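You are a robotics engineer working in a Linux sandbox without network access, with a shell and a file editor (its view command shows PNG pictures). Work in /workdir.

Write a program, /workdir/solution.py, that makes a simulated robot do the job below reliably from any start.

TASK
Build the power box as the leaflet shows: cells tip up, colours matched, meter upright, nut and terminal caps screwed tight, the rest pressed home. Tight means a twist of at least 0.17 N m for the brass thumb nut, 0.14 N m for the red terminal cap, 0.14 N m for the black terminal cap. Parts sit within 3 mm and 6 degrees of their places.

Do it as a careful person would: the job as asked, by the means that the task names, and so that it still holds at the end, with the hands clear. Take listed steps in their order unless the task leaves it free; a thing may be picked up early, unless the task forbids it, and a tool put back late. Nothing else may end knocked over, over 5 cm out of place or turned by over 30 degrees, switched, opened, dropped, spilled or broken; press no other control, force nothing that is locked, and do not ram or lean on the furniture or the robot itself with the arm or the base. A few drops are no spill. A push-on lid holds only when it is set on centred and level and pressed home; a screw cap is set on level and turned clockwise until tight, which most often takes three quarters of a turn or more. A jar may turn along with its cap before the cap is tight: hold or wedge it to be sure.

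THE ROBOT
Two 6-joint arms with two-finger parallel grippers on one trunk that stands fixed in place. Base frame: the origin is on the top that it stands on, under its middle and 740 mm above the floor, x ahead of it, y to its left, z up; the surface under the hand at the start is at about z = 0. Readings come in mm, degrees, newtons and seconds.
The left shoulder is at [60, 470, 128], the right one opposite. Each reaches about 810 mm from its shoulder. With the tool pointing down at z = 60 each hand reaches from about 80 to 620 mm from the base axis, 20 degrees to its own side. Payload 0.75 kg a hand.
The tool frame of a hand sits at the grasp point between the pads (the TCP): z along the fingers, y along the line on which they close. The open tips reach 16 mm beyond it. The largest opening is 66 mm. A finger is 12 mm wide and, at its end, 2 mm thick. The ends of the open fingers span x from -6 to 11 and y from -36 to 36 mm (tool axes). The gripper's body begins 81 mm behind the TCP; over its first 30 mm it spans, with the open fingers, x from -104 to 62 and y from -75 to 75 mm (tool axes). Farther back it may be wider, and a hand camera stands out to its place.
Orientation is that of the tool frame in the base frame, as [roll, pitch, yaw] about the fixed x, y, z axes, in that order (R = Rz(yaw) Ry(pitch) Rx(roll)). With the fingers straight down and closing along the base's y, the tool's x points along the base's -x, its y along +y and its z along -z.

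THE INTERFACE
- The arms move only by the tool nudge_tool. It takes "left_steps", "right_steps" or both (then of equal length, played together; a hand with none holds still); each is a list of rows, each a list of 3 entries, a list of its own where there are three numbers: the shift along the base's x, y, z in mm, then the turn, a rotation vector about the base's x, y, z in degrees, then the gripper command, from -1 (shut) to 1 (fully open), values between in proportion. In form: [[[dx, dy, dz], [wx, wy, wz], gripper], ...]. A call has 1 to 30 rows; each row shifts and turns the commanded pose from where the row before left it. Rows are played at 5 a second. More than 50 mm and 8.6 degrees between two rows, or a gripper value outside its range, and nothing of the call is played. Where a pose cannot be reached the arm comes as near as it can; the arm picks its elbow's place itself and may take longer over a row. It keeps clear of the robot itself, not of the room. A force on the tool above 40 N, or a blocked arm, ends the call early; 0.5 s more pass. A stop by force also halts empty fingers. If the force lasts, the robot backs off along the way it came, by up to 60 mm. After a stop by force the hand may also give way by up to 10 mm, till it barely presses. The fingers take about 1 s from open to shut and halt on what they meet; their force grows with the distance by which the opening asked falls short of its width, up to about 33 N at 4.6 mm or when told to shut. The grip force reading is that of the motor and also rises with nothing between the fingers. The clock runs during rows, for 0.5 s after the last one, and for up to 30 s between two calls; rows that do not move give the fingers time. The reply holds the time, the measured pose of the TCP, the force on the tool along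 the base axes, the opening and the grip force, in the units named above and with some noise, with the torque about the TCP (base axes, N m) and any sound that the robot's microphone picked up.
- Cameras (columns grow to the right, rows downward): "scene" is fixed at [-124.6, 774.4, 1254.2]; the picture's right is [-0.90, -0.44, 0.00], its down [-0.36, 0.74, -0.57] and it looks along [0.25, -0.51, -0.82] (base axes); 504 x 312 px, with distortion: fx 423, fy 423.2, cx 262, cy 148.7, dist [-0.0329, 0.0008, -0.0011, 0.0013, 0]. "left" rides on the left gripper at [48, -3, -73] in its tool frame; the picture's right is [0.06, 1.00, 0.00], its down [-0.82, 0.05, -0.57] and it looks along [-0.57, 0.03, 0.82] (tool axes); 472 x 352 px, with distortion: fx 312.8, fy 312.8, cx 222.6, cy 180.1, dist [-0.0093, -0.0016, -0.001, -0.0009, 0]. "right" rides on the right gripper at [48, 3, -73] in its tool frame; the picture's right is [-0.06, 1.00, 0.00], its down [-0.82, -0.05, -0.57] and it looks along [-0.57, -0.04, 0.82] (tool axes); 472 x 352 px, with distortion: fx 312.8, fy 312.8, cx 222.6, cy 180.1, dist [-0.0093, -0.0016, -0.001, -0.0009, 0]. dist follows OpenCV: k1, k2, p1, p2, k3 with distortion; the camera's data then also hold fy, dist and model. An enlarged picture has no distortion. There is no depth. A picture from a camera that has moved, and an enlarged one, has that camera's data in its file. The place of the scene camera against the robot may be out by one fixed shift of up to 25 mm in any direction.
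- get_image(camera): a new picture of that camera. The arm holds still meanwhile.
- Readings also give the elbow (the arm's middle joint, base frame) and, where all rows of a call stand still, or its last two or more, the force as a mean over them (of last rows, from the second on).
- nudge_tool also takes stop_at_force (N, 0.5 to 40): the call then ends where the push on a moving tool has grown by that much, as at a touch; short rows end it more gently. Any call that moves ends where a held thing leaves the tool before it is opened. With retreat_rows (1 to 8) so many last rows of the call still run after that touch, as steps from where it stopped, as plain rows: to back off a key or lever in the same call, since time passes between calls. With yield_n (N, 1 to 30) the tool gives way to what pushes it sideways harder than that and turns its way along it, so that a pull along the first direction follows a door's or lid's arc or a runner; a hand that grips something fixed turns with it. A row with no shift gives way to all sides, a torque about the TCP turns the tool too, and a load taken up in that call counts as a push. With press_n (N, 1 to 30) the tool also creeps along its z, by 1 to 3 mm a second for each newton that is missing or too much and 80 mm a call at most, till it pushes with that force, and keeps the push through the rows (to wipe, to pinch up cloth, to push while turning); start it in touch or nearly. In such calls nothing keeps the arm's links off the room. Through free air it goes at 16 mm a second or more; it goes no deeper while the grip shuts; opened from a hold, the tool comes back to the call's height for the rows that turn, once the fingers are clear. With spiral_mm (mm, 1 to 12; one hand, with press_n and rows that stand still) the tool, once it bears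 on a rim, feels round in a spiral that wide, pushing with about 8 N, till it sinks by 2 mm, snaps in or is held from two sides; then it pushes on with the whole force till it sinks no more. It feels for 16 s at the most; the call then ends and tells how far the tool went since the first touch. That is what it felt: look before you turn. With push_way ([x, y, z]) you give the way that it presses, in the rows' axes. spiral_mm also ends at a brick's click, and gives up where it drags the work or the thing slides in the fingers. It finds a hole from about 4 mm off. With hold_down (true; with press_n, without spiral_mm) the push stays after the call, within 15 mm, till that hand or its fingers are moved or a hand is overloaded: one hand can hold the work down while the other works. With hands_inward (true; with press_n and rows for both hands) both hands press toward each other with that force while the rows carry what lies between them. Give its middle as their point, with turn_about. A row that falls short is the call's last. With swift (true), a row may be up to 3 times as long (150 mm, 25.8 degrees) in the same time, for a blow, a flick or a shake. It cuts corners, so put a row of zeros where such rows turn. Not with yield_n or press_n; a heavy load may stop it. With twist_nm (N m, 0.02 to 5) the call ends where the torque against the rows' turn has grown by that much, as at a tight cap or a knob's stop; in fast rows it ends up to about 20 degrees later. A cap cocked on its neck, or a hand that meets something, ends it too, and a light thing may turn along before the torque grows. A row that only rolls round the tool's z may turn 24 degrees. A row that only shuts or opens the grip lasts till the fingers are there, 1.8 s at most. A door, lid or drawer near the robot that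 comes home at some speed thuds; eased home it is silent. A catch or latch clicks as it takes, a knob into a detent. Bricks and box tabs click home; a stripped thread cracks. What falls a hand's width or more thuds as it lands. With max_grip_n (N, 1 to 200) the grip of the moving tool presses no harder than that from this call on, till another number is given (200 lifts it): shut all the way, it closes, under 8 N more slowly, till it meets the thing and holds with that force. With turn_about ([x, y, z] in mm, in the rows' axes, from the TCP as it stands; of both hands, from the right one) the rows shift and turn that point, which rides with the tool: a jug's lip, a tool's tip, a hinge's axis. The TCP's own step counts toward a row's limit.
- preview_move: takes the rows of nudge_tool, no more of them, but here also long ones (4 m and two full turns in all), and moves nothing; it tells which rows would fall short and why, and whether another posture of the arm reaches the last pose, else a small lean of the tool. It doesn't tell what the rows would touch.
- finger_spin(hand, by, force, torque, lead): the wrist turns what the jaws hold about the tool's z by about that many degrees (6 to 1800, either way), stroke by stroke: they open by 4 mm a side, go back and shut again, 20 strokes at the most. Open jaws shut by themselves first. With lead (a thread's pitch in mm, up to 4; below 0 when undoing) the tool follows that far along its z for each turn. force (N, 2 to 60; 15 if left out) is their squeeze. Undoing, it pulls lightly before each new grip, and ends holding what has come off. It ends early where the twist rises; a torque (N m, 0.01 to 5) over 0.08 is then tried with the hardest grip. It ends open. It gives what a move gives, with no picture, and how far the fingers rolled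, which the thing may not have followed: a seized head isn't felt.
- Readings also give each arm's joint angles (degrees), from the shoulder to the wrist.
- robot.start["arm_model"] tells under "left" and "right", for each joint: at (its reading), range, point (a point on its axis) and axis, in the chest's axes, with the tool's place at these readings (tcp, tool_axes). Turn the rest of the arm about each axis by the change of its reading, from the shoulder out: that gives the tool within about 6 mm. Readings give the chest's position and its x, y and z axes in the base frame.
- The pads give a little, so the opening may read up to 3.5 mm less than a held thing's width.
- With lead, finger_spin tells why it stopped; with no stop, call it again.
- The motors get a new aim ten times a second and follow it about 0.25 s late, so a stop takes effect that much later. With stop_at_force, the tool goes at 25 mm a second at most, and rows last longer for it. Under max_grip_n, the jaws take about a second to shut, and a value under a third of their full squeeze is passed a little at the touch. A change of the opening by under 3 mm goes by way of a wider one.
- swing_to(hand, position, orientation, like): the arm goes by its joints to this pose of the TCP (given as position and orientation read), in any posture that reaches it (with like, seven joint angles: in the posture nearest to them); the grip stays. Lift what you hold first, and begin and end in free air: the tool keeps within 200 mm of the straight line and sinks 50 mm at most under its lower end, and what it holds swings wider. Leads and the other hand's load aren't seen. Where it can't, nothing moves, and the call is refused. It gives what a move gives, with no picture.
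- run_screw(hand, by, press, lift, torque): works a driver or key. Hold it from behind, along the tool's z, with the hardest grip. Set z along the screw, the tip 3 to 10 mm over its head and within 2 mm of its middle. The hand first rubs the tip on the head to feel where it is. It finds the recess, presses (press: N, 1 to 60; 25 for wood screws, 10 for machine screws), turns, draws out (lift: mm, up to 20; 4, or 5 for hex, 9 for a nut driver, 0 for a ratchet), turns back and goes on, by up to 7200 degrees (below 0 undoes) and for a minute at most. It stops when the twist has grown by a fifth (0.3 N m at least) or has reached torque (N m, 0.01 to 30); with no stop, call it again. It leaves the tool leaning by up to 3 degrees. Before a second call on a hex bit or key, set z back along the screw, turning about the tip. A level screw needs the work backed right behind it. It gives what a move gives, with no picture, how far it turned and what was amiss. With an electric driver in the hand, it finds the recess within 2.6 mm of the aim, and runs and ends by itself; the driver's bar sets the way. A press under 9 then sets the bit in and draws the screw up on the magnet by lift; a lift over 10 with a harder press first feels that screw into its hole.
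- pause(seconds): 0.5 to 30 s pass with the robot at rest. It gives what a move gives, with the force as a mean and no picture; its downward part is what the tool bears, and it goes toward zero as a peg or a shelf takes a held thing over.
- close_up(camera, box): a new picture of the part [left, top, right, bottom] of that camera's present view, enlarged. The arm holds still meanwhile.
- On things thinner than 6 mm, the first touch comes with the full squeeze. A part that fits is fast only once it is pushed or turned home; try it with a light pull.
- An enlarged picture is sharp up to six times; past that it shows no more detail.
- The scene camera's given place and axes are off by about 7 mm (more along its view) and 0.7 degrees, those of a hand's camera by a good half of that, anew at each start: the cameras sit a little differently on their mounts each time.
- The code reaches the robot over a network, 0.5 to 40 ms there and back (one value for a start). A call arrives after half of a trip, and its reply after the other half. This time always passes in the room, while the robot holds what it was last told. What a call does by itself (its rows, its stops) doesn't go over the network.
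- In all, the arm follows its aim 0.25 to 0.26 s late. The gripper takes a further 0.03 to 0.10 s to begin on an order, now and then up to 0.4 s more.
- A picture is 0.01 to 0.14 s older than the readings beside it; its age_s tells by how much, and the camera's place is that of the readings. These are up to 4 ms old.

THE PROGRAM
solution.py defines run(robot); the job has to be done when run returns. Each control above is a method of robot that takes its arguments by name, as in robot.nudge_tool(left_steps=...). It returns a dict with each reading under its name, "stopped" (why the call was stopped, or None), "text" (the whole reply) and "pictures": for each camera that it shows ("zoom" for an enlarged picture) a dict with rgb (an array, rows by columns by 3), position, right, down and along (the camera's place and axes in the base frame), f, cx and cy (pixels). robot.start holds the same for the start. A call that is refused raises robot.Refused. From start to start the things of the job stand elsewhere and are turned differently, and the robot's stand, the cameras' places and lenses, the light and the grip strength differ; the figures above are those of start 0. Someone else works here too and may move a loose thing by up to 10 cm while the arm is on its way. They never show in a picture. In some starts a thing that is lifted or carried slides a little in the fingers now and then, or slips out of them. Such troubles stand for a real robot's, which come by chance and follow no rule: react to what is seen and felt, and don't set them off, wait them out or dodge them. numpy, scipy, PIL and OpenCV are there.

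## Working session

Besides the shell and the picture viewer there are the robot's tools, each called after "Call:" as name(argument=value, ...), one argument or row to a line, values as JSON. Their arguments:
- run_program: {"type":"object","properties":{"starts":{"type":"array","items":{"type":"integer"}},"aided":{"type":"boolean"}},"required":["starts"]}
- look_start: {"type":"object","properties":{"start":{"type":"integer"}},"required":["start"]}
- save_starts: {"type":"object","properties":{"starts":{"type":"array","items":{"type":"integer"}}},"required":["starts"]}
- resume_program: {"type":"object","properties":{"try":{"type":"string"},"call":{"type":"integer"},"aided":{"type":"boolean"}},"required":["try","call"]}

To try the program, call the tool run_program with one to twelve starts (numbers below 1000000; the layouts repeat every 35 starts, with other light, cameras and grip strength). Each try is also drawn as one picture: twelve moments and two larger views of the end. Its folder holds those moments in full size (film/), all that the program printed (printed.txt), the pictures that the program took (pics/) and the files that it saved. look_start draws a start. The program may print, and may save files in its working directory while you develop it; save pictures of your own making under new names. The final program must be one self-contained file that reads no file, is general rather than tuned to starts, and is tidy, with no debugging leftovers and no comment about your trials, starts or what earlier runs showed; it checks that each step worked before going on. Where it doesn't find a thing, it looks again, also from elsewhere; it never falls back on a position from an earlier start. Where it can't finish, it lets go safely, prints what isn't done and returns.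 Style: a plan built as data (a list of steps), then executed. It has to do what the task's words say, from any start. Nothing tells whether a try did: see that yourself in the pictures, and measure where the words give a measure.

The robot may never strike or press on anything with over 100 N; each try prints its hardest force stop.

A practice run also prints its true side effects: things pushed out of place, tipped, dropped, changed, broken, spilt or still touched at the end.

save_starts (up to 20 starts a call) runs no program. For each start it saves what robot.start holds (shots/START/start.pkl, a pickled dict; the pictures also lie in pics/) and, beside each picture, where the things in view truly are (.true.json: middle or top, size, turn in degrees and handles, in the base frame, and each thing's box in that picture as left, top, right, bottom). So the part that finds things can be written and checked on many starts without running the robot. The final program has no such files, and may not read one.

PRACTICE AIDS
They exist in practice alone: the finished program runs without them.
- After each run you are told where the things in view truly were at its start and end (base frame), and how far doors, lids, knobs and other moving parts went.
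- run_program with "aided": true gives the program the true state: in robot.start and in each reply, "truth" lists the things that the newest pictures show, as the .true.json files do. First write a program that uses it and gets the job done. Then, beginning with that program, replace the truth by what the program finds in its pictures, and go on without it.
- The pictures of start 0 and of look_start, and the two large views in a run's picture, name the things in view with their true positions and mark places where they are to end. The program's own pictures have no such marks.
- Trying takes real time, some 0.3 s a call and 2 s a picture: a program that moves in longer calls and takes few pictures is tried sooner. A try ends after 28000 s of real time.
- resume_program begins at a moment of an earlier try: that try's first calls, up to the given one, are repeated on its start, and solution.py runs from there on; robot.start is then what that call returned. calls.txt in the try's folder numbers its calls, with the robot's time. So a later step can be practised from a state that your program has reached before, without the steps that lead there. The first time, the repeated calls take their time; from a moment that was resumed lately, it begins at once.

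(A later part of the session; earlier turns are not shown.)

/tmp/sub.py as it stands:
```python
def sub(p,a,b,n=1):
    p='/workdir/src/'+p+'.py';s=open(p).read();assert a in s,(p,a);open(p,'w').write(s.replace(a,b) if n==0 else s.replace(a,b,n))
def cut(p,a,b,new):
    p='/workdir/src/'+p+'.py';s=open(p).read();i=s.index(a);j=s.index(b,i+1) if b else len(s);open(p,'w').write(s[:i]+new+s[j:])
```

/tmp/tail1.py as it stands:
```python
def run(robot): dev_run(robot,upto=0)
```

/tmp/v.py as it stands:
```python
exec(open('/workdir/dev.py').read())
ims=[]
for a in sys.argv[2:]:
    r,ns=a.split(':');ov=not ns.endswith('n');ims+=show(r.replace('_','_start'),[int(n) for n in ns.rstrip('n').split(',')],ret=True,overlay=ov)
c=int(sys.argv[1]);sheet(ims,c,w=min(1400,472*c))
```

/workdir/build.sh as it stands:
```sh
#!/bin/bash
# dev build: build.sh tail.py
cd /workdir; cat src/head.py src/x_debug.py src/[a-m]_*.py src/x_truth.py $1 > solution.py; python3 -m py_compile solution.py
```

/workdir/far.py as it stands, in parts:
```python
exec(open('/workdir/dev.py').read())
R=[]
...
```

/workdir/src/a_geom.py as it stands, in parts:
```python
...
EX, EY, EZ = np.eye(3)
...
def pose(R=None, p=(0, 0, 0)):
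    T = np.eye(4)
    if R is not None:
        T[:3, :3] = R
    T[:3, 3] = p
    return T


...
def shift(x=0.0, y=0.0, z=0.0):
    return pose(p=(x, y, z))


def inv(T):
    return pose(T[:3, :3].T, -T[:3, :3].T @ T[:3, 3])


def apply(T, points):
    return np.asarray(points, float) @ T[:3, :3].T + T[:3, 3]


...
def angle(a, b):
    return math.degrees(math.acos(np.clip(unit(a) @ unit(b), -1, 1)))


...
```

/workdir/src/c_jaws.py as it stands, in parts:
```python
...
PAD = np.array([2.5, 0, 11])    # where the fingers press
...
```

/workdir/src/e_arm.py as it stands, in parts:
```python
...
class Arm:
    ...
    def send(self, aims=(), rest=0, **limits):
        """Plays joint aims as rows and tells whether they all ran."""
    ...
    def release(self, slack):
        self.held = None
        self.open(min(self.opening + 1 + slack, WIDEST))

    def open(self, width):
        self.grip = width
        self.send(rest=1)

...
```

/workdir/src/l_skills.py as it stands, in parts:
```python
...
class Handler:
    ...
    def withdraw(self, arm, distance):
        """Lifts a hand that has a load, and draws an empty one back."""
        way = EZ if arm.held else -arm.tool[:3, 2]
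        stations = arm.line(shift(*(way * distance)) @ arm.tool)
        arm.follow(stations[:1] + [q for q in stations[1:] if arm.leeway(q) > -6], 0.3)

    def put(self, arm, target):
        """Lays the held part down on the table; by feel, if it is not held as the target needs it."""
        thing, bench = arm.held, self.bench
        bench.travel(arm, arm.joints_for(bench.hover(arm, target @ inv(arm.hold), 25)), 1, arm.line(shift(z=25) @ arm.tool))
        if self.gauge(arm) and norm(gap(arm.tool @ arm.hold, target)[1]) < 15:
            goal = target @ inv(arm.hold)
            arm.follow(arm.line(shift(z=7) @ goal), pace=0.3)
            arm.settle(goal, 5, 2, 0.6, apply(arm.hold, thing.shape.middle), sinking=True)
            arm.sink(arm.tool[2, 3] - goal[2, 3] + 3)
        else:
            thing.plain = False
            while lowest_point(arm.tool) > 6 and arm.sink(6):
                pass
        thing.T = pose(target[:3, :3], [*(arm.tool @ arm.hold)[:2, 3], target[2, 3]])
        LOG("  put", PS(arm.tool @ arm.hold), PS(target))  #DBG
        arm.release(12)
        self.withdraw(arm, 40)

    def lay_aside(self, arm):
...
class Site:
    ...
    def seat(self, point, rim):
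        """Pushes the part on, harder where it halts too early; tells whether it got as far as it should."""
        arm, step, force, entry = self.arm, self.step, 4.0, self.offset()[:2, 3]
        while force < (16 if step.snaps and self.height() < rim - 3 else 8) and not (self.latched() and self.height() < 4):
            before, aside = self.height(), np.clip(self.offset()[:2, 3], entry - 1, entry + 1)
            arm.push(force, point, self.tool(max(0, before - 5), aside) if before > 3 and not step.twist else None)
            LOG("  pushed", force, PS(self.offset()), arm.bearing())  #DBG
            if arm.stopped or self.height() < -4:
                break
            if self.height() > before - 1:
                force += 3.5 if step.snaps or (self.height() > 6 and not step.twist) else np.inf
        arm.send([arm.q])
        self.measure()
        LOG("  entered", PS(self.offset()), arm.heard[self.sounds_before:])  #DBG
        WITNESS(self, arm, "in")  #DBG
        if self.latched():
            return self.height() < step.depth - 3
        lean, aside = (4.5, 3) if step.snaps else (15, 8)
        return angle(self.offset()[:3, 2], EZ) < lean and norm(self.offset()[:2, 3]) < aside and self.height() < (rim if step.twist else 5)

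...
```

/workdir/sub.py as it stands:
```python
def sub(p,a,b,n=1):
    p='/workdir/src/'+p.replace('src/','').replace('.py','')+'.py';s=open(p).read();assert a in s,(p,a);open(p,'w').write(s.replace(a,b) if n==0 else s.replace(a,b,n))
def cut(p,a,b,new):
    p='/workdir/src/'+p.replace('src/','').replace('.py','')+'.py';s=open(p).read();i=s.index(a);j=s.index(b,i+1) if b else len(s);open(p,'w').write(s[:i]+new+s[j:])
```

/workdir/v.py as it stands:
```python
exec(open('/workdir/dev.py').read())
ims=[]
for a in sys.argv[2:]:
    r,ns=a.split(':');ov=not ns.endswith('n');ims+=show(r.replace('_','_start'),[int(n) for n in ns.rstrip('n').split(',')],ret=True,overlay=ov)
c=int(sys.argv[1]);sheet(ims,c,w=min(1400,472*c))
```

View /tmp/a.png

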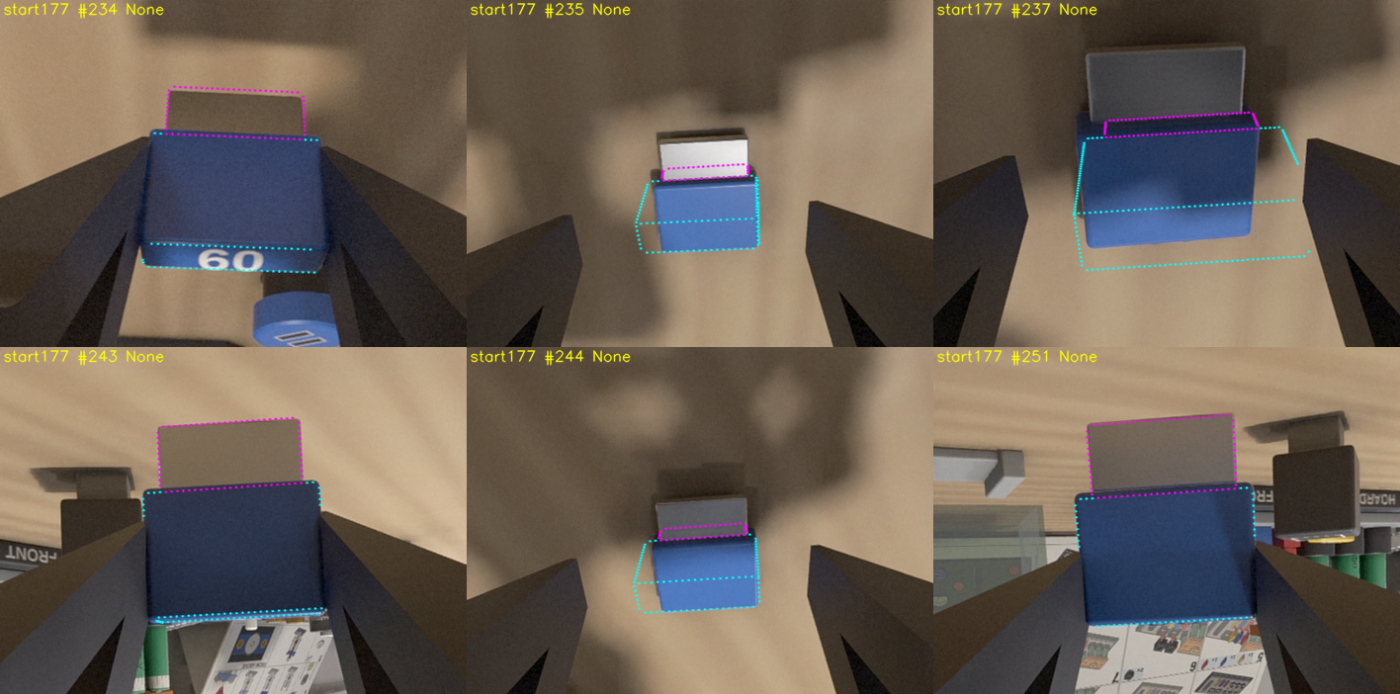

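```bash
cd /workdir && cat > tp.py <<'E'
import glob,re,numpy as np
rows=[]
for d in sorted(glob.glob('runs/02[6-9]_*')+glob.glob('runs/03[03]_*')):
    L=open(d+'/log.txt').read().split('\n');part=None
    for i,l in enumerate(L):
        w=l.split()
        if '=====' in l: part=' '.join(w[4:])
        if ' gripped ' in l: g=w[-1]
        if ' route ' in l and '[(' in l: rt=l
        if ' sink ' in l: b=w[-1]
        if ' put [' in l and 'fuse' in rt.split('[')[0]:
            tgt=re.findall(r'\[(.*?)\]',l)[1].replace('|','').split();up=abs(float(tgt[3]))+abs(float(tgt[4]))<10
            res='ok'
            for m in L[i+1:]:
                if ' gripped ' in m:
                    res='ok' if float(m.split()[3])>5 else 'MISS';break
                if 'TROUBLE' in m: res='LOST';break
            tool=re.findall(r"'\[(.*?)\]'",rt)[1].replace('|','').split()
            rows.append((up,g,res,d[5:],w[0],rt.split("'")[1],tool[:2],tool[3:5],b))
for r in sorted(rows): print(*r)
E
./py tp.py
```

```text
False 29 ok 026_start1 702 left ['130.0', '236.0'] ['180.0', '0.0'] 9.97
False 29 ok 026_start2 1665 left ['178.4', '209.1'] ['180.0', '9.0'] 12.62
False 29 ok 028_start97 474 left ['259.2', '-11.0'] ['-179.6', '54.0'] 10.3
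False 29 ok 028_start99 625 left ['143.0', '211.5'] ['180.0', '0.0'] 10.35
False 29 ok 029_start107 543 left ['178.4', '209.1'] ['180.0', '9.0'] 9.15
False 29 ok 029_start107 628 right ['124.8', '-169.3'] ['180.0', '63.0'] 7.01
False 29 ok 029_start134 602 left ['143.0', '211.5'] ['180.0', '0.0'] 10.0
False 29 ok 030_start141 469 left ['130.0', '236.0'] ['180.0', '0.0'] 8.62
False 29 ok 033_start177 480 left ['178.4', '209.1'] ['180.0', '9.0'] 7.69
False 29 ok 033_start204 529 left ['143.0', '211.5'] ['180.0', '0.0'] 14.12
True 29 LOST 027_start13 606 left ['211.7', '-103.4'] ['-180.0', '-45.0'] 6.41
True 29 LOST 030_start153 797 left ['286.7', '46.6'] ['-180.0', '-45.0'] 4.97
True 29 LOST 030_start153 921 left ['284.1', '42.0'] ['180.0', '45.0'] 3.92
True 29 LOST 033_start177 635 right ['120.2', '-180.7'] ['-180.0', '63.0'] 9.11
True 29 LOST 033_start177 666 right ['120.2', '-180.7'] ['-180.0', '63.0'] 10.48
True 29 LOST 033_start177 701 right ['115.0', '-161.6'] ['-180.0', '-45.0'] 7.07
True 29 LOST 033_start177 741 right ['95.1', '-153.5'] ['-180.0', '54.0'] 3.78
True 29 LOST 033_start177 774 right ['109.8', '-150.7'] ['180.0', '63.0'] 6.69
True 29 LOST 033_start177 804 right ['120.2', '-180.7'] ['-180.0', '63.0'] 10.01
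True 29 LOST 033_start223 488 left ['255.8', '90.1'] ['-180.0', '-45.0'] 10.75
True 29 LOST 033_start223 604 left ['179.1', '117.0'] ['180.0', '45.0'] 7.2
True 29 MISS 027_start13 573 left ['209.1', '-108.0'] ['180.0', '45.0'] 0.52
True 29 MISS 030_start168 491 left ['124.3', '44.8'] ['180.0', '63.0'] 5.17
True 29 MISS 033_start177 533 left ['100.0', '-142.2'] ['180.0', '27.0'] 5.45
True 29 MISS 033_start177 566 right ['95.1', '-153.5'] ['-180.0', '54.0'] 10.19
True 29 MISS 033_start177 601 right ['109.8', '-150.7'] ['180.0', '63.0'] 11.43
True 29 MISS 033_start188 518 left ['255.8', '90.1'] ['-180.0', '-45.0'] 5.23
True 29 ok 026_start2 1725 left ['100.0', '-142.2'] ['180.0', '27.0'] 4.02
True 29 ok 027_start13 491 left ['210.8', '-104.9'] ['-180.0', '-45.0'] 1.96
True 29 ok 027_start13 656 left ['210.8', '-104.9'] ['-180.0', '-45.0'] 0.47
True 29 ok 030_start140 595 left ['121.7', '-133.4'] ['-180.0', '-45.0'] 5.81
True 29 ok 030_start153 834 left ['285.8', '45.1'] ['-180.0', '-45.0'] 4.0
True 29 ok 030_start153 954 left ['285.7', '44.8'] ['180.0', '63.0'] 6.9
True 29 ok 030_start168 470 left ['268.5', '30.2'] ['179.9', '-4.2'] 2.15
True 29 ok 033_start188 628 left ['254.1', '87.0'] ['180.0', '45.0'] 5.25
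True 9 LOST 030_start158 372 left ['384.8', '410.2'] ['179.9', '4.5'] 6.78
True 9 ok 027_start18 544 left ['384.9', '410.7'] ['-179.9', '0.4'] 7.0
```

```bash
cd /workdir && cat > /tmp/e.py <<'E'
exec(open('/workdir/sub.py').read())
f='l_skills'
sub(f,'''        arm.release(12)
        self.withdraw(arm, 40)
''','''        arm.send([arm.q])
        arm.release(12)
        self.withdraw(arm, 40)
''')
E
./py /tmp/e.py && echo "def run(robot): dev_run(robot,'033_start177',512,10)" > /tmp/tail1.py && ./build.sh /tmp/tail1.py; Q=1 W=230 X='travel|sink |TRUTH' ./rng 033_201 736 968 | cut -c1-230 | grep -v "sight view"
```

```text
736 ===== 13 charger
743 STUDY charger view 323 0.6 1.0 known 0.59 best charger 0.6 [-0.22 0.05 0.63 0.1 0.15 -0.6 ] [231.7 195.5 6.8 | 92.1 85.7 -123.5]
743 route charger 108 [('left', '[199.0 197.1 18.4 | -179.8 31.7 -125.4]', '[136.0 209.8 51.5 | 180.0 -54.0 30.0]'), ('left', '[157.4 193.5 51.5 | -180.0 -54.0 120.0]', '[226.6 -51.4 72.7 | -180.0 35.9 111.1]')]
745 locate charger view 326 0.5 0.99 known 0.63 best charger 0.56 [2.96 3.45 0.58 1.21 0.67 1.77] [235.1 199.6 6.8 | 73.6 86.2 -140.1]
749 between view 327 0.46 0.95 [ 0.33 0.32 -0.25 0.91 -1.02 0.05]
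750 gripped 54.1 of 55
753 gauge view 328 0.92 [-0.08 -0.21 -0. -0. 1. -0.62]
756 put [131.1 238.3 30.6 | 90.7 -0.4 30.0] [131.2 238.8 33.1 | 90.0 0.0 30.0]
758 route charger 59 [('left', '[157.3 192.9 51.5 | -180.0 -54.0 120.0]', '[226.6 -51.4 72.7 | -180.0 35.9 111.1]')]
761 locate charger view 329 0.57 0.99 known 0.63 best charger 0.63 [-1.78 -0.43 -2.13 0.12 -0.19 -1.04] [129.8 238.1 31.0 | 90.0 -0.2 29.0]
765 between view 330 0.54 1.0 [ 0.32 -0.22 0.55 -0.18 -0.21 0.07]
766 gripped 15.2 of 16
771 gauge view 333 0.71 [ 0. 0.08 -0.04 0.06 -0.33 0.25]
774 gauge view 334 0.81 [ 0. -0. -0. -0. 0. -0.]
783 over [0.2 2.2 20.7 | 0.5 -0.1 -0.1] [0. 0.] 10.8
786 SUNK charger 0 2.05 [-0.2 0.3 10.0 | -0.7 0.3 -0.2] drift [-0.38 0.35]
787 pushed 4.0 [-0.1 -0.4 6.1 | -0.2 0.1 -0.3] 4.84
788 pushed 4.0 [-0.1 0.0 5.0 | 0.1 0.0 -0.3] 8.08
789 pushed 4.0 [-0.1 -0.1 4.9 | 0.1 0.0 -0.3] 8.68
790 pushed 7.5 [-0.3 -1.7 0.7 | -0.4 0.4 -0.3] 10.87
791 pushed 7.5 [-0.3 -1.7 0.7 | -0.4 0.4 -0.3] 5.91
792 pushed 11.0 [-0.4 -2.6 0.5 | -0.8 0.6 -0.3] 7.34
793 pushed 14.5 [-0.4 -4.7 -0.2 | -1.5 0.7 -0.3] 13.12
795 gauge view 336 0.72 [-1.58 0. 0.29 -0.06 -6.83 -0.63]
796 entered [-0.2 1.3 2.9 | 5.3 0.2 0.3] []
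800 gauge view 338 0.82 [ 0. 0.04 0.04 0.06 -0. -0.12]
809 over [0.1 -1.4 3.0 | 3.4 0.6 0.6] [ 0.38 -0.87] 10.8
811 SUNK charger 1 9.5 [0.4 -2.1 2.5 | 3.2 0.7 0.3] drift [-0.26 -0.54]
812 pushed 4.0 [0.6 -1.9 2.2 | 3.2 0.7 0.3] 1.85
813 pushed 7.5 [0.5 -3.4 1.3 | 2.7 0.9 0.2] 6.91
814 pushed 11.0 [0.6 -3.9 1.0 | 2.4 0.6 0.2] 9.12
815 pushed 14.5 [0.3 -5.5 0.2 | 1.8 0.7 0.2] 10.02
817 gauge view 340 0.74 [-1.67 -0. 0.33 0.13 -5.33 -0.12]
818 entered [-0.1 1.7 3.4 | 6.9 0.3 1.0] []
822 gauge view 342 0.83 [-0. 0.04 0.17 0. 0. -0. ]
823 TROUBLE the charger has turned in the fingers 
825 > l{10} [217.09 -26.53 83.03] F [-0.5 1.9 -0.2] M [0.18, 0.09, 0.02] w 15.2 33.5 STOP stopped in row 3 (left hand): the force on the tool passed its limit at 40 N (the readings are from after the stop); the commanded pose is n
825 TROUBLE the left arm was stopped: stopped in row 3 (left hand): the force on the tool passed its limit at 40 N (the readings are from after the stop); the commanded pose is now the measured one 
828 gauge view 344 0.73 [ 0.17 -0. 0.29 0.31 -1. 0.5 ]
833 put [148.4 97.0 11.3 | -23.4 -0.8 -179.6] [144.8 98.4 13.1 | -23.2 -0.5 -179.6]
841 STUDY charger view 345 0.25 1.0 known 0.63 best charger 0.25 [ 4.4 -0.73 0.19 -0.95 -0.21 -0.83] [153.1 95.8 13.1 | -22.2 -0.3 179.6]
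841 TROUBLE the charger is not where it was seen 
852 survey 2 ['tray 0.72 338,245', 'wider nut 0.63 449,509', 'meter 0.65 242,-366', 'black cap 0.63 323,-339', 'red cap 0.81 283,-164', 'knob 0.88 157,-122', 'outlet 0.85 68,-214', 'wider nut 0.75 449,573', 'hood 0.65 424,-258', '
858 STUDY charger view 357 0.63 1.0 known 0.57 best charger 0.63 [-0.34 0.16 0.03 0.58 0.78 -0.98] [144.6 101.7 8.2 | -99.1 88.4 -99.3]
858 route charger 111 [('left', '[172.0 83.4 18.9 | 179.7 34.4 -90.4]', '[150.2 206.0 51.5 | -180.0 -54.0 120.0]'), ('left', '[123.5 202.6 51.5 | 180.0 -54.0 30.0]', '[222.5 -38.3 72.5 | -179.7 35.8 107.6]')]
860 locate charger view 360 0.64 1.0 known 0.63 best charger 0.7 [ 1.11 1.56 -0.08 -0.84 -1.22 0.09] [145.7 103.2 7.5 | -68.2 87.4 -68.4]
865 between view 361 0.59 0.99 [-0.44 1.99 -0.9 0.37 -0.28 -0.05]
866 gripped 53.9 of 55
869 gauge view 362 0.92 [-0.75 0.21 0.13 -0.31 0.67 -0.75]
872 put [168.9 227.1 30.5 | 90.2 0.8 -59.9] [168.8 228.8 33.1 | 90.0 0.0 -60.0]
874 route charger 60 [('left', '[123.5 201.0 51.5 | 180.0 -54.0 30.0]', '[222.5 -38.3 72.5 | -179.7 35.8 107.6]')]
877 locate charger view 363 0.64 1.0 known 0.7 best charger 0.7 [-0.52 -1.25 -0.76 -0.31 -0.31 -0.81] [168.5 225.6 32.4 | 90.1 -0.4 -60.8]
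881 between view 364 0.66 1.0 [ 0.11 -0.06 -0.21 0.05 -0.12 -0.09]
882 gripped 15.0 of 16
887 gauge view 367 0.73 [ 0.58 0.08 0.17 0.06 0.83 -0.13]
890 gauge view 368 0.78 [ 0. -0.08 -0. -0.12 -0.17 0.25]
899 over [-0.6 -0.1 15.6 | -0.2 -1.3 -1.1] [0. 0.] 10.8
901 SUNK charger 0 2.42 [0.0 -0.5 9.6 | -0.6 -1.5 -1.4] drift [-0.04 -0.69]
902 pushed 4.0 [0.2 -0.5 5.4 | -0.2 -0.4 -0.3] 4.0
903 pushed 4.0 [0.2 -0.3 4.4 | -0.1 -0.1 -0.3] 8.15
904 pushed 7.5 [0.3 -1.4 0.5 | -0.4 -0.4 -0.1] 12.24
905 pushed 7.5 [0.5 -1.6 0.4 | -0.6 -0.6 -0.3] 8.03
906 pushed 11.0 [0.6 -1.9 0.3 | -0.8 -0.5 -0.4] 10.27
907 pushed 14.5 [0.8 -3.3 -0.3 | -1.4 -0.7 -0.8] 14.78
909 gauge view 370 0.79 [-1. -0.04 0.08 -0.25 -4.33 0.25]
910 entered [0.4 0.6 1.7 | 2.9 -0.7 -0.5] []
914 INSPECT charger view 373 0.53 195 [0.2 1.7 2.0 | 3.6 -0.6 -0.3]
921 PRESSED charger [-3.34 1.14 3.41] []
925 INSPECT charger view 375 0.58 145 [-0.7 0.9 1.4 | 2.0 1.7 -0.9]
931 locate charger view 376 0.55 0.47 known 1.0 best charger 0.61 [-0.95 1.2 1.78 -1.38 -1.38 -0.3 ] [220.3 -38.9 21.7 | 1.7 0.9 -166.5]
931 CHECKED [0.2 -0.6 1.8 | 1.7 1.0 -0.3]
931 TROUBLE the charger does not sit in its place 
931 route charger 35 [('left', '[216.0 -24.7 74.5 | 179.1 10.7 103.3]', '[217.5 -26.5 73.2 | -179.9 9.1 103.8]')]
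933 locate charger view 379 0.45 0.37 known 1.0 best charger 0.51 [ 0.8 0.24 -0.42 0.55 -0.58 -0.05] [221.4 -38.4 21.3 | 1.3 1.6 -166.6]
937 between view 380 0.48 0.52 [ 0.28 -1.36 0.35 -0.96 0.4 -0.09]
938 gripped 15.2 of 16
940 TROUBLE the base has been moved 
942 > l{20} [218.76 -14.37 194.33] F [-3.6 7.4 -1.2] M [0.28, -0.05, -0.05] w 15.2 33.1 STOP stopped in row 3 (left hand): the force on the tool passed its limit at 40 N (the readings are from after the stop); the commanded pose i
946 follow 383 0.46 [241.6 -11.7 -0.7 | 0.1 -0.2 -170.1] was [298.3 -20.4 -0.2 | 0.1 -0.1 -166.2]
952 gauge view 386 0.58 [ 3.17 -0.08 1.62 0.75 10.33 -0.38]
955 gauge view 387 0.76 [ 0. -0.04 0.29 0.19 -0.17 -0.13]
957 over [-0.0 2.1 21.2 | 0.9 -0.3 -0.4] [0. 0.] 10.8
959 SUNK charger 0 2.09 [0.0 -1.1 9.9 | -0.5 -0.4 -0.5] drift [-0.36 0.88]
960 pushed 4.0 [0.1 -1.5 6.7 | -0.3 -0.0 -0.2] 5.08
961 pushed 4.0 [0.3 -1.6 5.3 | -0.0 -0.1 -0.2] 7.78
962 pushed 4.0 [0.3 -1.6 5.2 | -0.0 -0.1 -0.2] 9.37
963 > l{2} [158.92 -8.14 78.9 ] F [-0.1 -3.3 15.2] M [-0.09, 0.06, -0.05] w 15.0 33.2 heard: snap
963 pushed 7.5 [0.5 -3.0 1.8 | -0.2 0.2 -0.3] 10.94
965 gauge view 389 0.81 [-0.25 -0. 0.04 -0.44 -2.33 0.25]
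966 entered [0.3 -0.6 2.6 | 2.5 0.7 -0.2] ['snap']
968 ===== 14 hood
968 route knob 33 [('right', '[158.0 -120.6 21.6 | 179.9 3.8 -105.0]', '[207.1 -16.4 137.2 | 179.8 4.2 -110.2]')]
968 route knob 46 [('right', '[157.6 -124.2 24.6 | 179.9 17.9 -90.0]', '[205.4 -19.7 140.2 | 179.7 18.1 -125.2]')]
968 route outlet 33 [('right', '[69.5 -213.7 31.3 | 178.7 8.7 -111.0]', '[164.4 3.8 134.0 | 179.8 9.2 -95.2]')]
968 route outlet 40 [('right', '[69.8 -213.0 34.2 | 178.7 3.7 -110.9]', '[164.5 4.5 136.9 | 179.9 4.2 -95.2]')]
968 route meter 33 [('right', '[245.6 -364.9 29.9 | -177.0 -5.7 -164.0]', '[171.4 -54.2 133.3 | -179.7 -4.1 39.8]')]
968 route meter 40 [('right', '[244.9 -364.9 33.1 | -177.1 -1.7 -163.8]', '[172.0 -53.7 136.5 | -179.7 -0.1 39.9]')]
968 route red cap 40 [('right', '[282.6 -165.4 21.3 | 179.9 17.3 -147.1]', '[305.5 28.7 139.8 | 179.8 18.2 -110.2]')]
968 route red cap 45 [('right', '[282.6 -165.4 21.3 | 179.9 17.3 -147.1]', '[305.5 28.7 139.8 | 179.8 18.2 -110.2]')]
968 route black cap 35 [('right', '[324.2 -339.3 21.2 | 179.0 8.2 -152.8]', '[316.6 -28.9 139.5 | 179.7 9.1 -125.2]')]
968 route black cap 39 [('right', '[324.2 -339.3 21.2 | 179.0 8.2 -152.8]', '[316.6 -28.9 139.5 | 179.7 9.1 -125.2]')]
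968 route hood 36 [('right', '[429.5 -257.6 136.7 | -179.9 -9.4 -174.8]', '[242.8 -16.1 149.0 | -179.9 -9.3 99.8]')]
```

Call:
resume_program(
  try="033_start177",
  call=512,
  aided=true,
)

```text
start 177: the program ran to its end; ended at 1018 s after 307 calls; force stops 0; side effects: none; picture: runs/034_start177/film.png
truly, at the start (base frame, mm): power box base middle [342.0, -2.0, 53.0], turned -90.0 degrees; battery cell middle [234.0, 148.0, 33.0], turned 113.0 degrees; battery cell middle [450.0, 56.0, 33.0], turned -102.0 degrees; battery cell middle [230.0, -91.0, 33.0], turned 64.0 degrees; battery cell middle [232.0, 277.0, 33.0], turned -75.0 degrees; battery cell middle [246.0, 46.0, 33.0], turned 166.0 degrees; battery cell middle [247.0, 96.0, 33.0], turned 65.0 degrees; contact plate middle [260.0, -195.0, 14.0], turned -90.0 degrees; brass thumb nut middle [116.0, -40.0, 8.0], turned 170.0 degrees; red fuse middle [375.0, 129.0, 5.0], turned 95.0 degrees; blue fuse middle [484.0, 13.0, 17.0], turned -4.0 degrees; yellow fuse middle [249.0, -24.0, 17.0], turned -13.0 degrees; relay middle [182.0, -93.0, 18.0], turned -40.0 degrees; relay middle [145.0, 94.0, 18.0], turned -165.0 degrees; finned charger middle [407.0, 223.0, 33.0], turned -120.0 degrees; power box hood middle [370.0, -237.0, 68.0], turned -85.0 degrees
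truly, at the end (base frame, mm): power box base middle [342.0, -2.0, 53.0], turned -90.0 degrees; battery cell middle [368.0, 76.0, 52.0], turned 115.0 degrees; battery cell middle [314.0, 49.0, 52.0], turned -91.0 degrees; battery cell middle [315.0, 23.0, 52.0], turned 84.0 degrees; battery cell middle [369.0, 50.0, 52.0], turned -33.0 degrees; battery cell middle [314.0, 74.0, 52.0], turned 121.0 degrees; battery cell middle [369.0, 24.0, 52.0], turned 6.0 degrees; contact plate middle [341.0, 48.0, 89.0], turned -89.0 degrees; brass thumb nut middle [341.0, 49.0, 100.0], turned 137.0 degrees; red fuse middle [314.0, -9.0, 38.0], turned -89.0 degrees; blue fuse middle [314.0, -29.0, 38.0], turned 90.0 degrees; yellow fuse middle [249.0, -24.0, 17.0], turned -13.0 degrees; relay middle [182.0, -93.0, 18.0], turned -40.0 degrees; relay middle [145.0, 94.0, 18.0], turned -165.0 degrees; finned charger middle [389.0, 208.0, 21.0], turned -55.0 degrees; power box hood middle [427.0, -235.0, 68.0], turned -85.0 degrees
```

```bash
cd /workdir && ./st 034; grep -h -E "gauge view|between view| put " runs/034_start177/log.txt | cut -c1-140 | head -30; W=200 X='TRUTH|route' ./rng 033_201 938 943;  W=200 X='TRUTH|route' ./rng 033_201 818 827; ./py v.py 3 033_201:336,370,373,380,381,389
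```

```text
034_start177: | bluf@514 P[540:fingers missed the blue fu]P[572:fingers missed the blue fu]P[603:fingers missed the blue fu]P[627:blue fuse is not where it ]?P[677:fingers missed the blue fu]P[702:blue fuse is not where it ]?P[731:blue fuse is not where it ]?P[770:blue fuse is not where it ]?t end@819
 521  568.9   between view 1 0.56 1.0 [ 0.57  0.16 -0.04  0.4   0.76  1.7 ]
 524  575.7   gauge view 2 0.84 [ 0.5   0.   -0.04 -0.06 -0.33 -0.5 ]
 528  580.2   put [101.0 -147.2 -0.9 | -0.0 0.2 90.2] [100.0 -145.0 0.0 | 0.0 0.0 90.0]
 538  593.4   between view 4 0.4 1.0 [ 1.94 -1.86 -0.36  1.55 -0.3  -0.22]
 553  622.6   between view 9 0.78 1.0 [-0.26  0.22  0.58 -2.2   0.26 -0.09]
 557  631.9   gauge view 10 0.85 [ 0.33 -0.17  0.04  0.06 -0.67 -0.12]
 560  635.2   put [101.6 -149.1 0.3 | -0.2 -0.0 60.0] [100.0 -145.0 0.0 | 0.0 0.0 60.0]
 570  644.9   between view 13 0.38 0.94 [ 1.12 -3.43  3.13  5.61  3.09  1.5 ]
 586  674.0   between view 18 0.83 1.0 [ 0.01  0.32 -1.74  2.2  -0.49 -0.19]
 589  681.6   gauge view 19 0.86 [ 0.08 -0.13  0.12 -0.06  0.33  0.12]
 592  685.0   put [129.7 -174.5 0.5 | -0.1 -0.1 30.6] [130.0 -175.0 0.0 | 0.0 0.0 30.0]
 601  694.0   between view 21 0.37 1.0 [ 1.63 -0.47 -1.44  4.04  0.58  2.76]
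 616  724.0   between view 26 0.81 1.0 [ 0.34  0.2  -0.87 -0.25  0.86  0.06]
 619  731.7   gauge view 27 0.88 [-0.5  -0.04  0.25 -0.06  0.17  0.12]
 622  735.1   put [130.4 -175.5 0.6 | -0.5 -0.6 30.4] [130.0 -175.0 0.0 | 0.0 0.0 30.0]
 655  780.3   between view 40 0.82 1.0 [0.61 0.69 0.14 2.2  0.8  0.65]
 658  787.7   gauge view 41 0.86 [ 0.08 -0.08  0.12 -0.06  0.67  0.25]
 661  790.7   put [129.7 -175.0 0.3 | -0.3 -0.4 30.4] [130.0 -175.0 0.0 | 0.0 0.0 30.0]
 675  804.6   between view 44 0.36 1.0 [-0.1   0.12  1.69 -1.66  1.72 -1.46]
 690  832.2   between view 49 0.81 1.0 [ 0.45  0.47 -1.1   0.91  0.78 -0.2 ]
 693  839.8   gauge view 50 0.89 [ 0.17  0.    0.25 -0.06  0.33 -0.13]
 696  843.2   put [130.5 -176.9 0.5 | -0.7 -0.6 30.2] [130.0 -175.0 0.0 | 0.0 0.0 30.0]
 720  878.6   between view 61 0.81 1.0 [ 0.23  0.4  -1.69  0.77  1.1  -0.05]
 723  886.2   gauge view 62 0.89 [-0.17  0.    0.21 -0.13  0.17  0.12]
 726  889.5   put [128.5 -175.2 0.6 | -0.5 -0.4 30.3] [130.0 -175.0 0.0 | 0.0 0.0 30.0]
 759  933.5   between view 80 0.81 1.0 [ 0.39  0.39 -0.75 -0.14  0.71 -0.09]
 762  941.1   gauge view 81 0.89 [-0.17 -0.    0.21 -0.06  0.5   0.25]
 765  944.6   put [130.1 -176.3 0.4 | -0.6 -0.2 30.4] [130.0 -175.0 0.0 | 0.0 0.0 30.0]
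 790  984.4   between view 92 0.72 1.0 [-0.08 -0.05  0.16  0.31 -0.39  0.39]
 797  995.5   gauge view 95 0.92 [-0.33 -0.08 -0.    0.    0.5  -0.  ]
938 > l{1} [217.03 -24.74 74.9 ] F [-1.8 5.5 2.8] M [-0.19, -0.17, -0.01] w 15.2 33.4
938 gripped 15.2 of 16
938 travel left [-71.59 27.5 61.79 -3.42 81.29 7.84] level 0 0 slack 3.62
939 > l{6} [224.82 -20.42 155.66] F [ -2.9 16.2 -21.3] M [-0.57, 0.37, 0.1] w 16.5 32.7
940 sight view 381 0.16 197 [ 3.33 -1.03 -0.37 -0.02 -0.04 -0.34] [301.8 -21.9 -0.5 | 0.1 -0.1 -166.6]
940 TROUBLE the base has been moved 
941 > l{4} [224.66 -18.85 190.59] F [ -6.5 23.9 -21.1] M [-0.42, 0.29, -0.19] w 16.3 33.0
941 travel left [ 0. -12. 95. -15. 90. 90.] level 0 0 slack 12.0
942 > l{20} [218.76 -14.37 194.33] F [-3.6 7.4 -1.2] M [0.28, -0.05, -0.05] w 15.2 33.1 STOP stopped in row 3 (left hand): the force on the tool passed its limit at 40 N (the readings are from after t
942 travel left [ 0. -12. 95. -15. 90. 90.] level 0 0 slack 12.0
943 > l{20} [373.86 423.44 281.7 ] F [11.3 -0.2 5.5] M [0.06, 0.11, 0.0] w 15.2 32.8
943 travel right [ 51.45 0.17 86.55 -9.46 53.65 -136.97] level 0 0 slack 12.0
818 sight view 341 0.56 167 [-1.17 2.76 -0.44 0. -0.11 -0.82] [305.5 -34.3 -0.7 | -0.2 -0.1 -161.3]
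818 entered [-0.1 1.7 3.4 | 6.9 0.3 1.0] []
819 > l{4} [221.67 -38.79 72.4 ] F [ 4.4 -20.4 -16.1] M [-0.28, -0.13, -0.01] w 15.0 32.9 
819 sink -13.57 left -12.96 bearing -24.94
820 > l{4} [221.4 -37.84 72.79] F [ 4.6 -14.7 -16.6] M [-0.32, -0.13, -0.02] w 15.0 33.1 
820 sink -12.96 left -12.57 bearing -24.01
821 > l{4} [220.5 -35.68 72.91] F [ 3.5 -16. -18.5] M [-0.29, -0.12, -0.13] w 15.0 33.6 
821 sink -12.57 left -12.45 bearing -26.21
822 gauge view 342 0.83 [-0. 0.04 0.17 0. 0. -0. ]
823 sight view 343 0.53 169 [-1.98 4.14 0.64 -0.05 0.12 -1.28] [304.0 -31.9 -0.3 | -0.2 -0.3 -162.6]
823 TROUBLE the charger has turned in the fingers 
824 > l{4} [219.91 -30.74 81.24] F [ 5.5 -16.7 -25.8] M [-0.38, -0.04, -0.27] w 15.2 32.6 
824 travel left [-76.68 9.75 104.01 -2.72 65.04 16.44] level 0 0 slack 3.98
825 > l{10} [217.09 -26.53 83.03] F [-0.5 1.9 -0.2] M [0.18, 0.09, 0.02] w 15.2 33.5 STOP stopped in row 3 (left hand): the force on the tool passed its limit at 40 N (the readings are from after the 
825 TROUBLE the left arm was stopped: stopped in row 3 (left hand): the force on the tool passed its limit at 40 N (the readings are from after the stop); the commanded pose is now the measured one 
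826 > l{4} [219.43 -30.95 127.43] F [ 0.1 -2.5 -8.7] M [-0.34, -0.17, -0.02] w 15.2 32.7
826 travel left [-76.68 9.75 104.01 -2.72 65.04 16.44] level 0 0 slack 12.0
827 > l{10} [147.07 91.64 100.65] F [ 3.5 -14. -3.3] M [-0.36, -0.11, 0.04] w 15.2 32.6
```

View /tmp/a.png

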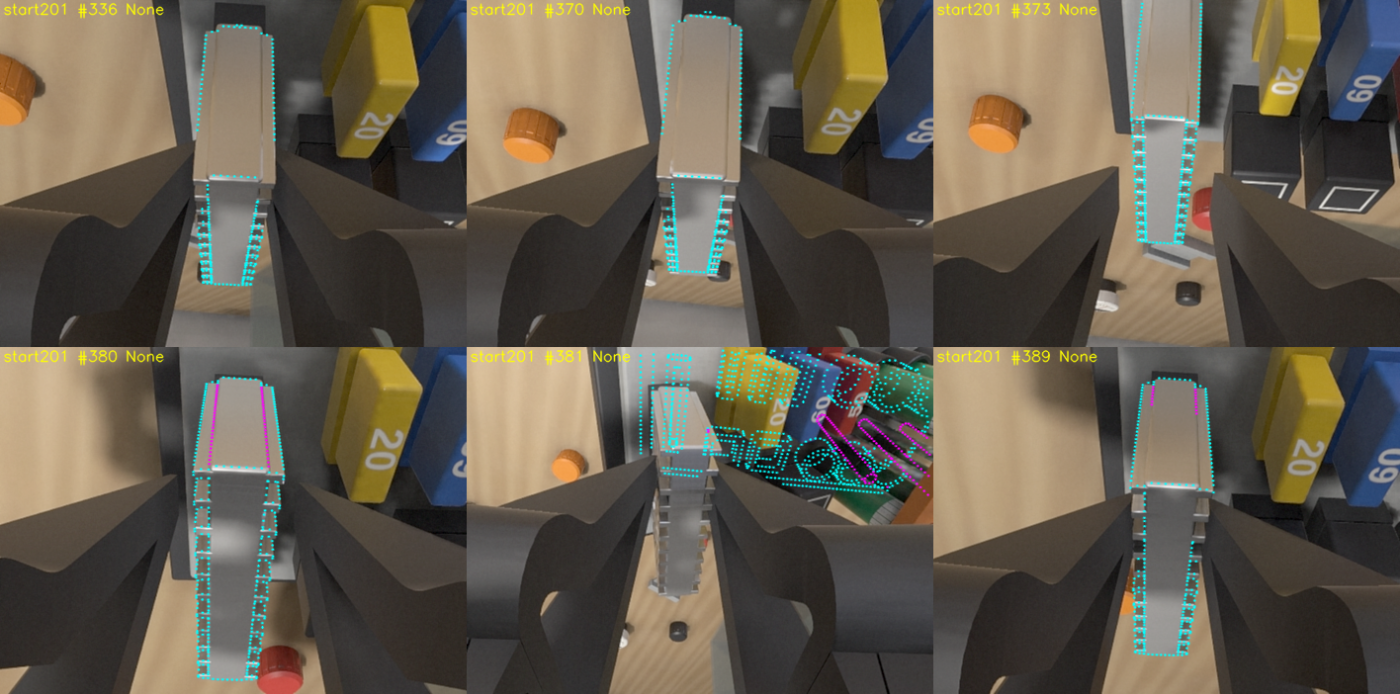

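```bash
cd /workdir && cat > ch.py <<'E'
exec(open('/workdir/dev.py').read())
import re
rows=[]
def P(s):
    a=np.array(s.replace('|','').split(),float);return pose(Rotation.from_euler('xyz',a[3:],degrees=True).as_matrix(),a[:3])
for d in sorted(glob.glob('runs/02[7-9]_*')+glob.glob('runs/03[035-9]_*')):
    L=open(d+'/log.txt').read().split('\n');part=None
    for i,l in enumerate(L):
        w=l.split()
        if '=====' in l: part=' '.join(w[4:])
        if ' sight view' in l: B=P(re.findall(r'\[(.*?)\]',l)[-1])
        if part!='charger': continue
        if ' route charger' in l and '[(' in l:
            tool=P(re.findall(r"'\[(.*?)\]'",l)[-1]);g=inv(B@shift(80,0,20))@tool
            if l.count("('")==1: G=g
        if 'SUNK' in l: f=0
        if ' pushed ' in l: f=float(w[3])
        if ' gauge view' in l: sw=np.array(re.findall(r'\[(.*?)\]',l)[0].split(),float)[4]
        if ' entered' in l:
            s=np.sign(G[1,2]) or 1
            rows.append((round(apply(G,PAD)[1]*s),round(angle(G[:3,2],-EZ)),f,sw,'snap' in l,d[5:],w[0],re.findall(r'\[(.*?)\]',l)[0]))
for r in sorted(rows): print(*r)
E
./py ch.py
```

```text
-14 9 7.5 -2.33 True 033_start201 966 0.3 -0.6 2.6 | 2.5 0.7 -0.2
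-14 18 7.5 -0.33 True 029_start134 717 0.0 0.5 0.6 | 0.2 0.2 0.2
-14 18 7.5 -0.17 True 033_start204 653 0.0 0.1 0.9 | 0.2 0.1 0.3
-14 36 4.0 -0.17 True 028_start101 643 0.0 1.2 1.4 | 0.4 0.4 0.2
-14 36 4.0 -0.0 True 027_start22 732 -0.0 1.3 1.7 | 0.2 -0.1 0.3
-14 36 7.5 -2.83 True 030_start154 798 0.1 0.7 1.9 | 2.7 -0.3 -0.1
-14 36 7.5 -2.83 True 033_start198 721 0.2 0.7 1.7 | 2.7 0.3 -0.0
-14 36 7.5 -2.5 True 033_start189 742 0.1 1.4 1.0 | 2.1 0.3 -0.4
-14 36 7.5 -2.17 True 030_start173 810 0.6 2.0 0.1 | 3.0 0.0 0.8
-14 36 7.5 -1.17 True 028_start96 816 -0.1 1.0 0.2 | 0.5 0.0 0.6
-14 36 7.5 -1.17 True 029_start109 932 1.2 2.6 -0.5 | 1.8 0.7 0.8
-14 36 7.5 -0.83 True 030_start147 786 0.2 0.8 0.7 | 1.0 -0.5 0.6
-14 36 7.5 -0.67 True 027_start23 668 -0.1 0.9 0.9 | 0.4 -0.3 -0.0
-14 36 7.5 -0.5 True 029_start115 642 0.1 -0.2 1.2 | 0.6 0.2 -0.2
-14 36 7.5 -0.33 True 028_start103 751 -0.1 1.1 0.6 | 0.5 0.1 0.8
-14 36 7.5 -0.33 True 029_start116 774 0.8 2.1 -1.0 | 1.0 0.4 0.2
-14 36 7.5 -0.33 True 029_start138 657 0.0 1.4 0.4 | 0.6 -0.3 0.2
-14 36 7.5 -0.33 True 030_start158 799 0.3 1.5 0.6 | 0.3 -1.2 -0.6
-14 36 7.5 -0.33 True 033_start188 763 -0.1 0.9 0.8 | 0.6 0.0 0.4
-14 36 7.5 -0.33 True 033_start197 710 0.2 2.0 -0.2 | 1.6 0.2 0.6
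-14 36 7.5 -0.17 True 027_start13 800 -0.1 0.7 1.2 | 0.6 -0.3 0.3
-14 36 7.5 -0.17 True 027_start15 661 0.0 -0.3 1.1 | -0.3 -0.5 -0.2
-14 36 7.5 -0.17 True 027_start19 832 0.8 2.8 -0.8 | 1.2 -0.5 0.8
-14 36 7.5 -0.17 True 028_start102 730 0.1 0.1 1.0 | 0.4 -0.5 0.2
-14 36 7.5 -0.17 True 028_start104 686 0.3 2.2 -0.6 | 1.6 0.2 0.4
-14 36 7.5 -0.17 True 028_start98 835 0.1 -0.1 1.0 | 0.9 0.2 -0.5
-14 36 7.5 -0.17 True 029_start124 653 -0.4 2.1 0.4 | 0.5 -0.4 0.2
-14 36 7.5 -0.17 True 029_start127 806 0.9 0.9 0.2 | 1.4 0.7 0.9
-14 36 7.5 -0.17 True 030_start141 668 0.1 0.6 0.9 | 0.0 -0.5 -0.3
-14 36 7.5 0.0 True 027_start12 881 -0.1 2.3 0.2 | 0.3 -0.6 -0.1
-14 36 7.5 0.0 True 027_start16 692 -0.1 -0.9 1.2 | -0.0 -0.3 -0.3
-14 36 7.5 0.0 True 027_start17 759 1.1 2.0 -0.6 | 0.4 0.5 0.2
-14 36 7.5 -0.0 True 027_start18 958 1.0 2.0 -0.9 | 1.2 0.4 1.3
-14 36 7.5 -0.0 True 028_start100 784 0.2 -1.1 1.6 | -0.3 -0.6 -0.4
-14 36 7.5 -0.0 True 028_start94 749 1.0 1.7 -0.9 | 1.0 0.2 0.8
-14 36 7.5 0.0 True 028_start97 657 0.4 -1.9 0.7 | -0.6 -0.1 -0.6
-14 36 7.5 0.0 True 029_start107 795 0.9 2.9 -1.3 | 1.0 0.6 0.7
-14 36 7.5 0.0 True 029_start108 674 -0.1 -0.5 1.4 | -0.6 -0.4 -0.4
-14 36 7.5 -0.0 True 029_start114 889 0.1 1.1 1.0 | -0.2 -0.4 0.0
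-14 36 7.5 0.0 True 030_start155 625 -0.1 -0.9 1.2 | -0.4 -0.1 -0.5
-14 36 7.5 0.0 True 030_start168 749 0.2 0.6 1.3 | 0.0 0.3 0.0
-14 36 7.5 -0.0 True 033_start178 768 -0.0 -1.0 1.3 | -0.8 -0.6 -0.2
-14 36 7.5 0.0 True 033_start203 711 0.1 1.1 -0.5 | 1.7 -0.4 0.1
-14 36 7.5 0.0 True 033_start208 745 0.5 2.3 -0.5 | 0.8 -0.6 0.5
-14 36 7.5 0.0 True 033_start223 768 0.9 3.0 -0.6 | 0.8 0.6 1.4
-14 36 7.5 0.17 True 029_start113 658 0.8 1.8 -0.0 | 1.3 0.1 0.5
-14 36 7.5 0.17 True 030_start140 767 0.8 2.9 -0.8 | 0.7 -0.5 0.8
-14 36 7.5 0.17 True 030_start146 688 0.7 2.4 -0.8 | 0.3 -0.3 0.3
-14 36 14.5 -7.0 False 027_start14 790 0.4 -1.0 4.6 | 6.7 0.8 -0.1
-14 36 14.5 -6.83 False 033_start201 796 -0.2 1.3 2.9 | 5.3 0.2 0.3
-14 36 14.5 -5.67 False 029_start109 916 0.6 2.8 2.9 | 7.1 -1.3 0.9
-14 36 14.5 -5.33 False 033_start201 818 -0.1 1.7 3.4 | 6.9 0.3 1.0
-14 36 14.5 -4.33 False 033_start201 910 0.4 0.6 1.7 | 2.9 -0.7 -0.5
-14 36 14.5 -3.67 False 029_start119 820 0.1 0.5 2.3 | 3.4 0.4 -0.8
-14 36 14.5 -3.17 False 030_start152 769 -0.2 1.1 2.7 | 4.1 -0.4 0.5
-14 36 14.5 -1.5 False 028_start95 720 -0.1 2.3 0.8 | 2.4 0.2 0.1
-14 36 14.5 3.0 False 030_start153 1102 -0.7 1.1 -2.3 | -2.6 -0.5 1.7
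0 9 11.0 -1.33 True 027_start20 733 0.6 2.8 -2.7 | 1.3 -0.4 0.5
0 36 7.5 -0.17 True 033_start180 721 -0.2 0.4 0.2 | -0.1 -0.0 -0.2
0 36 7.5 0.33 True 030_start145 864 -0.5 -1.6 0.9 | 0.2 -0.3 0.1
0 45 7.5 -0.17 True 027_start21 742 -0.2 0.2 1.3 | -0.0 -0.0 0.5
```

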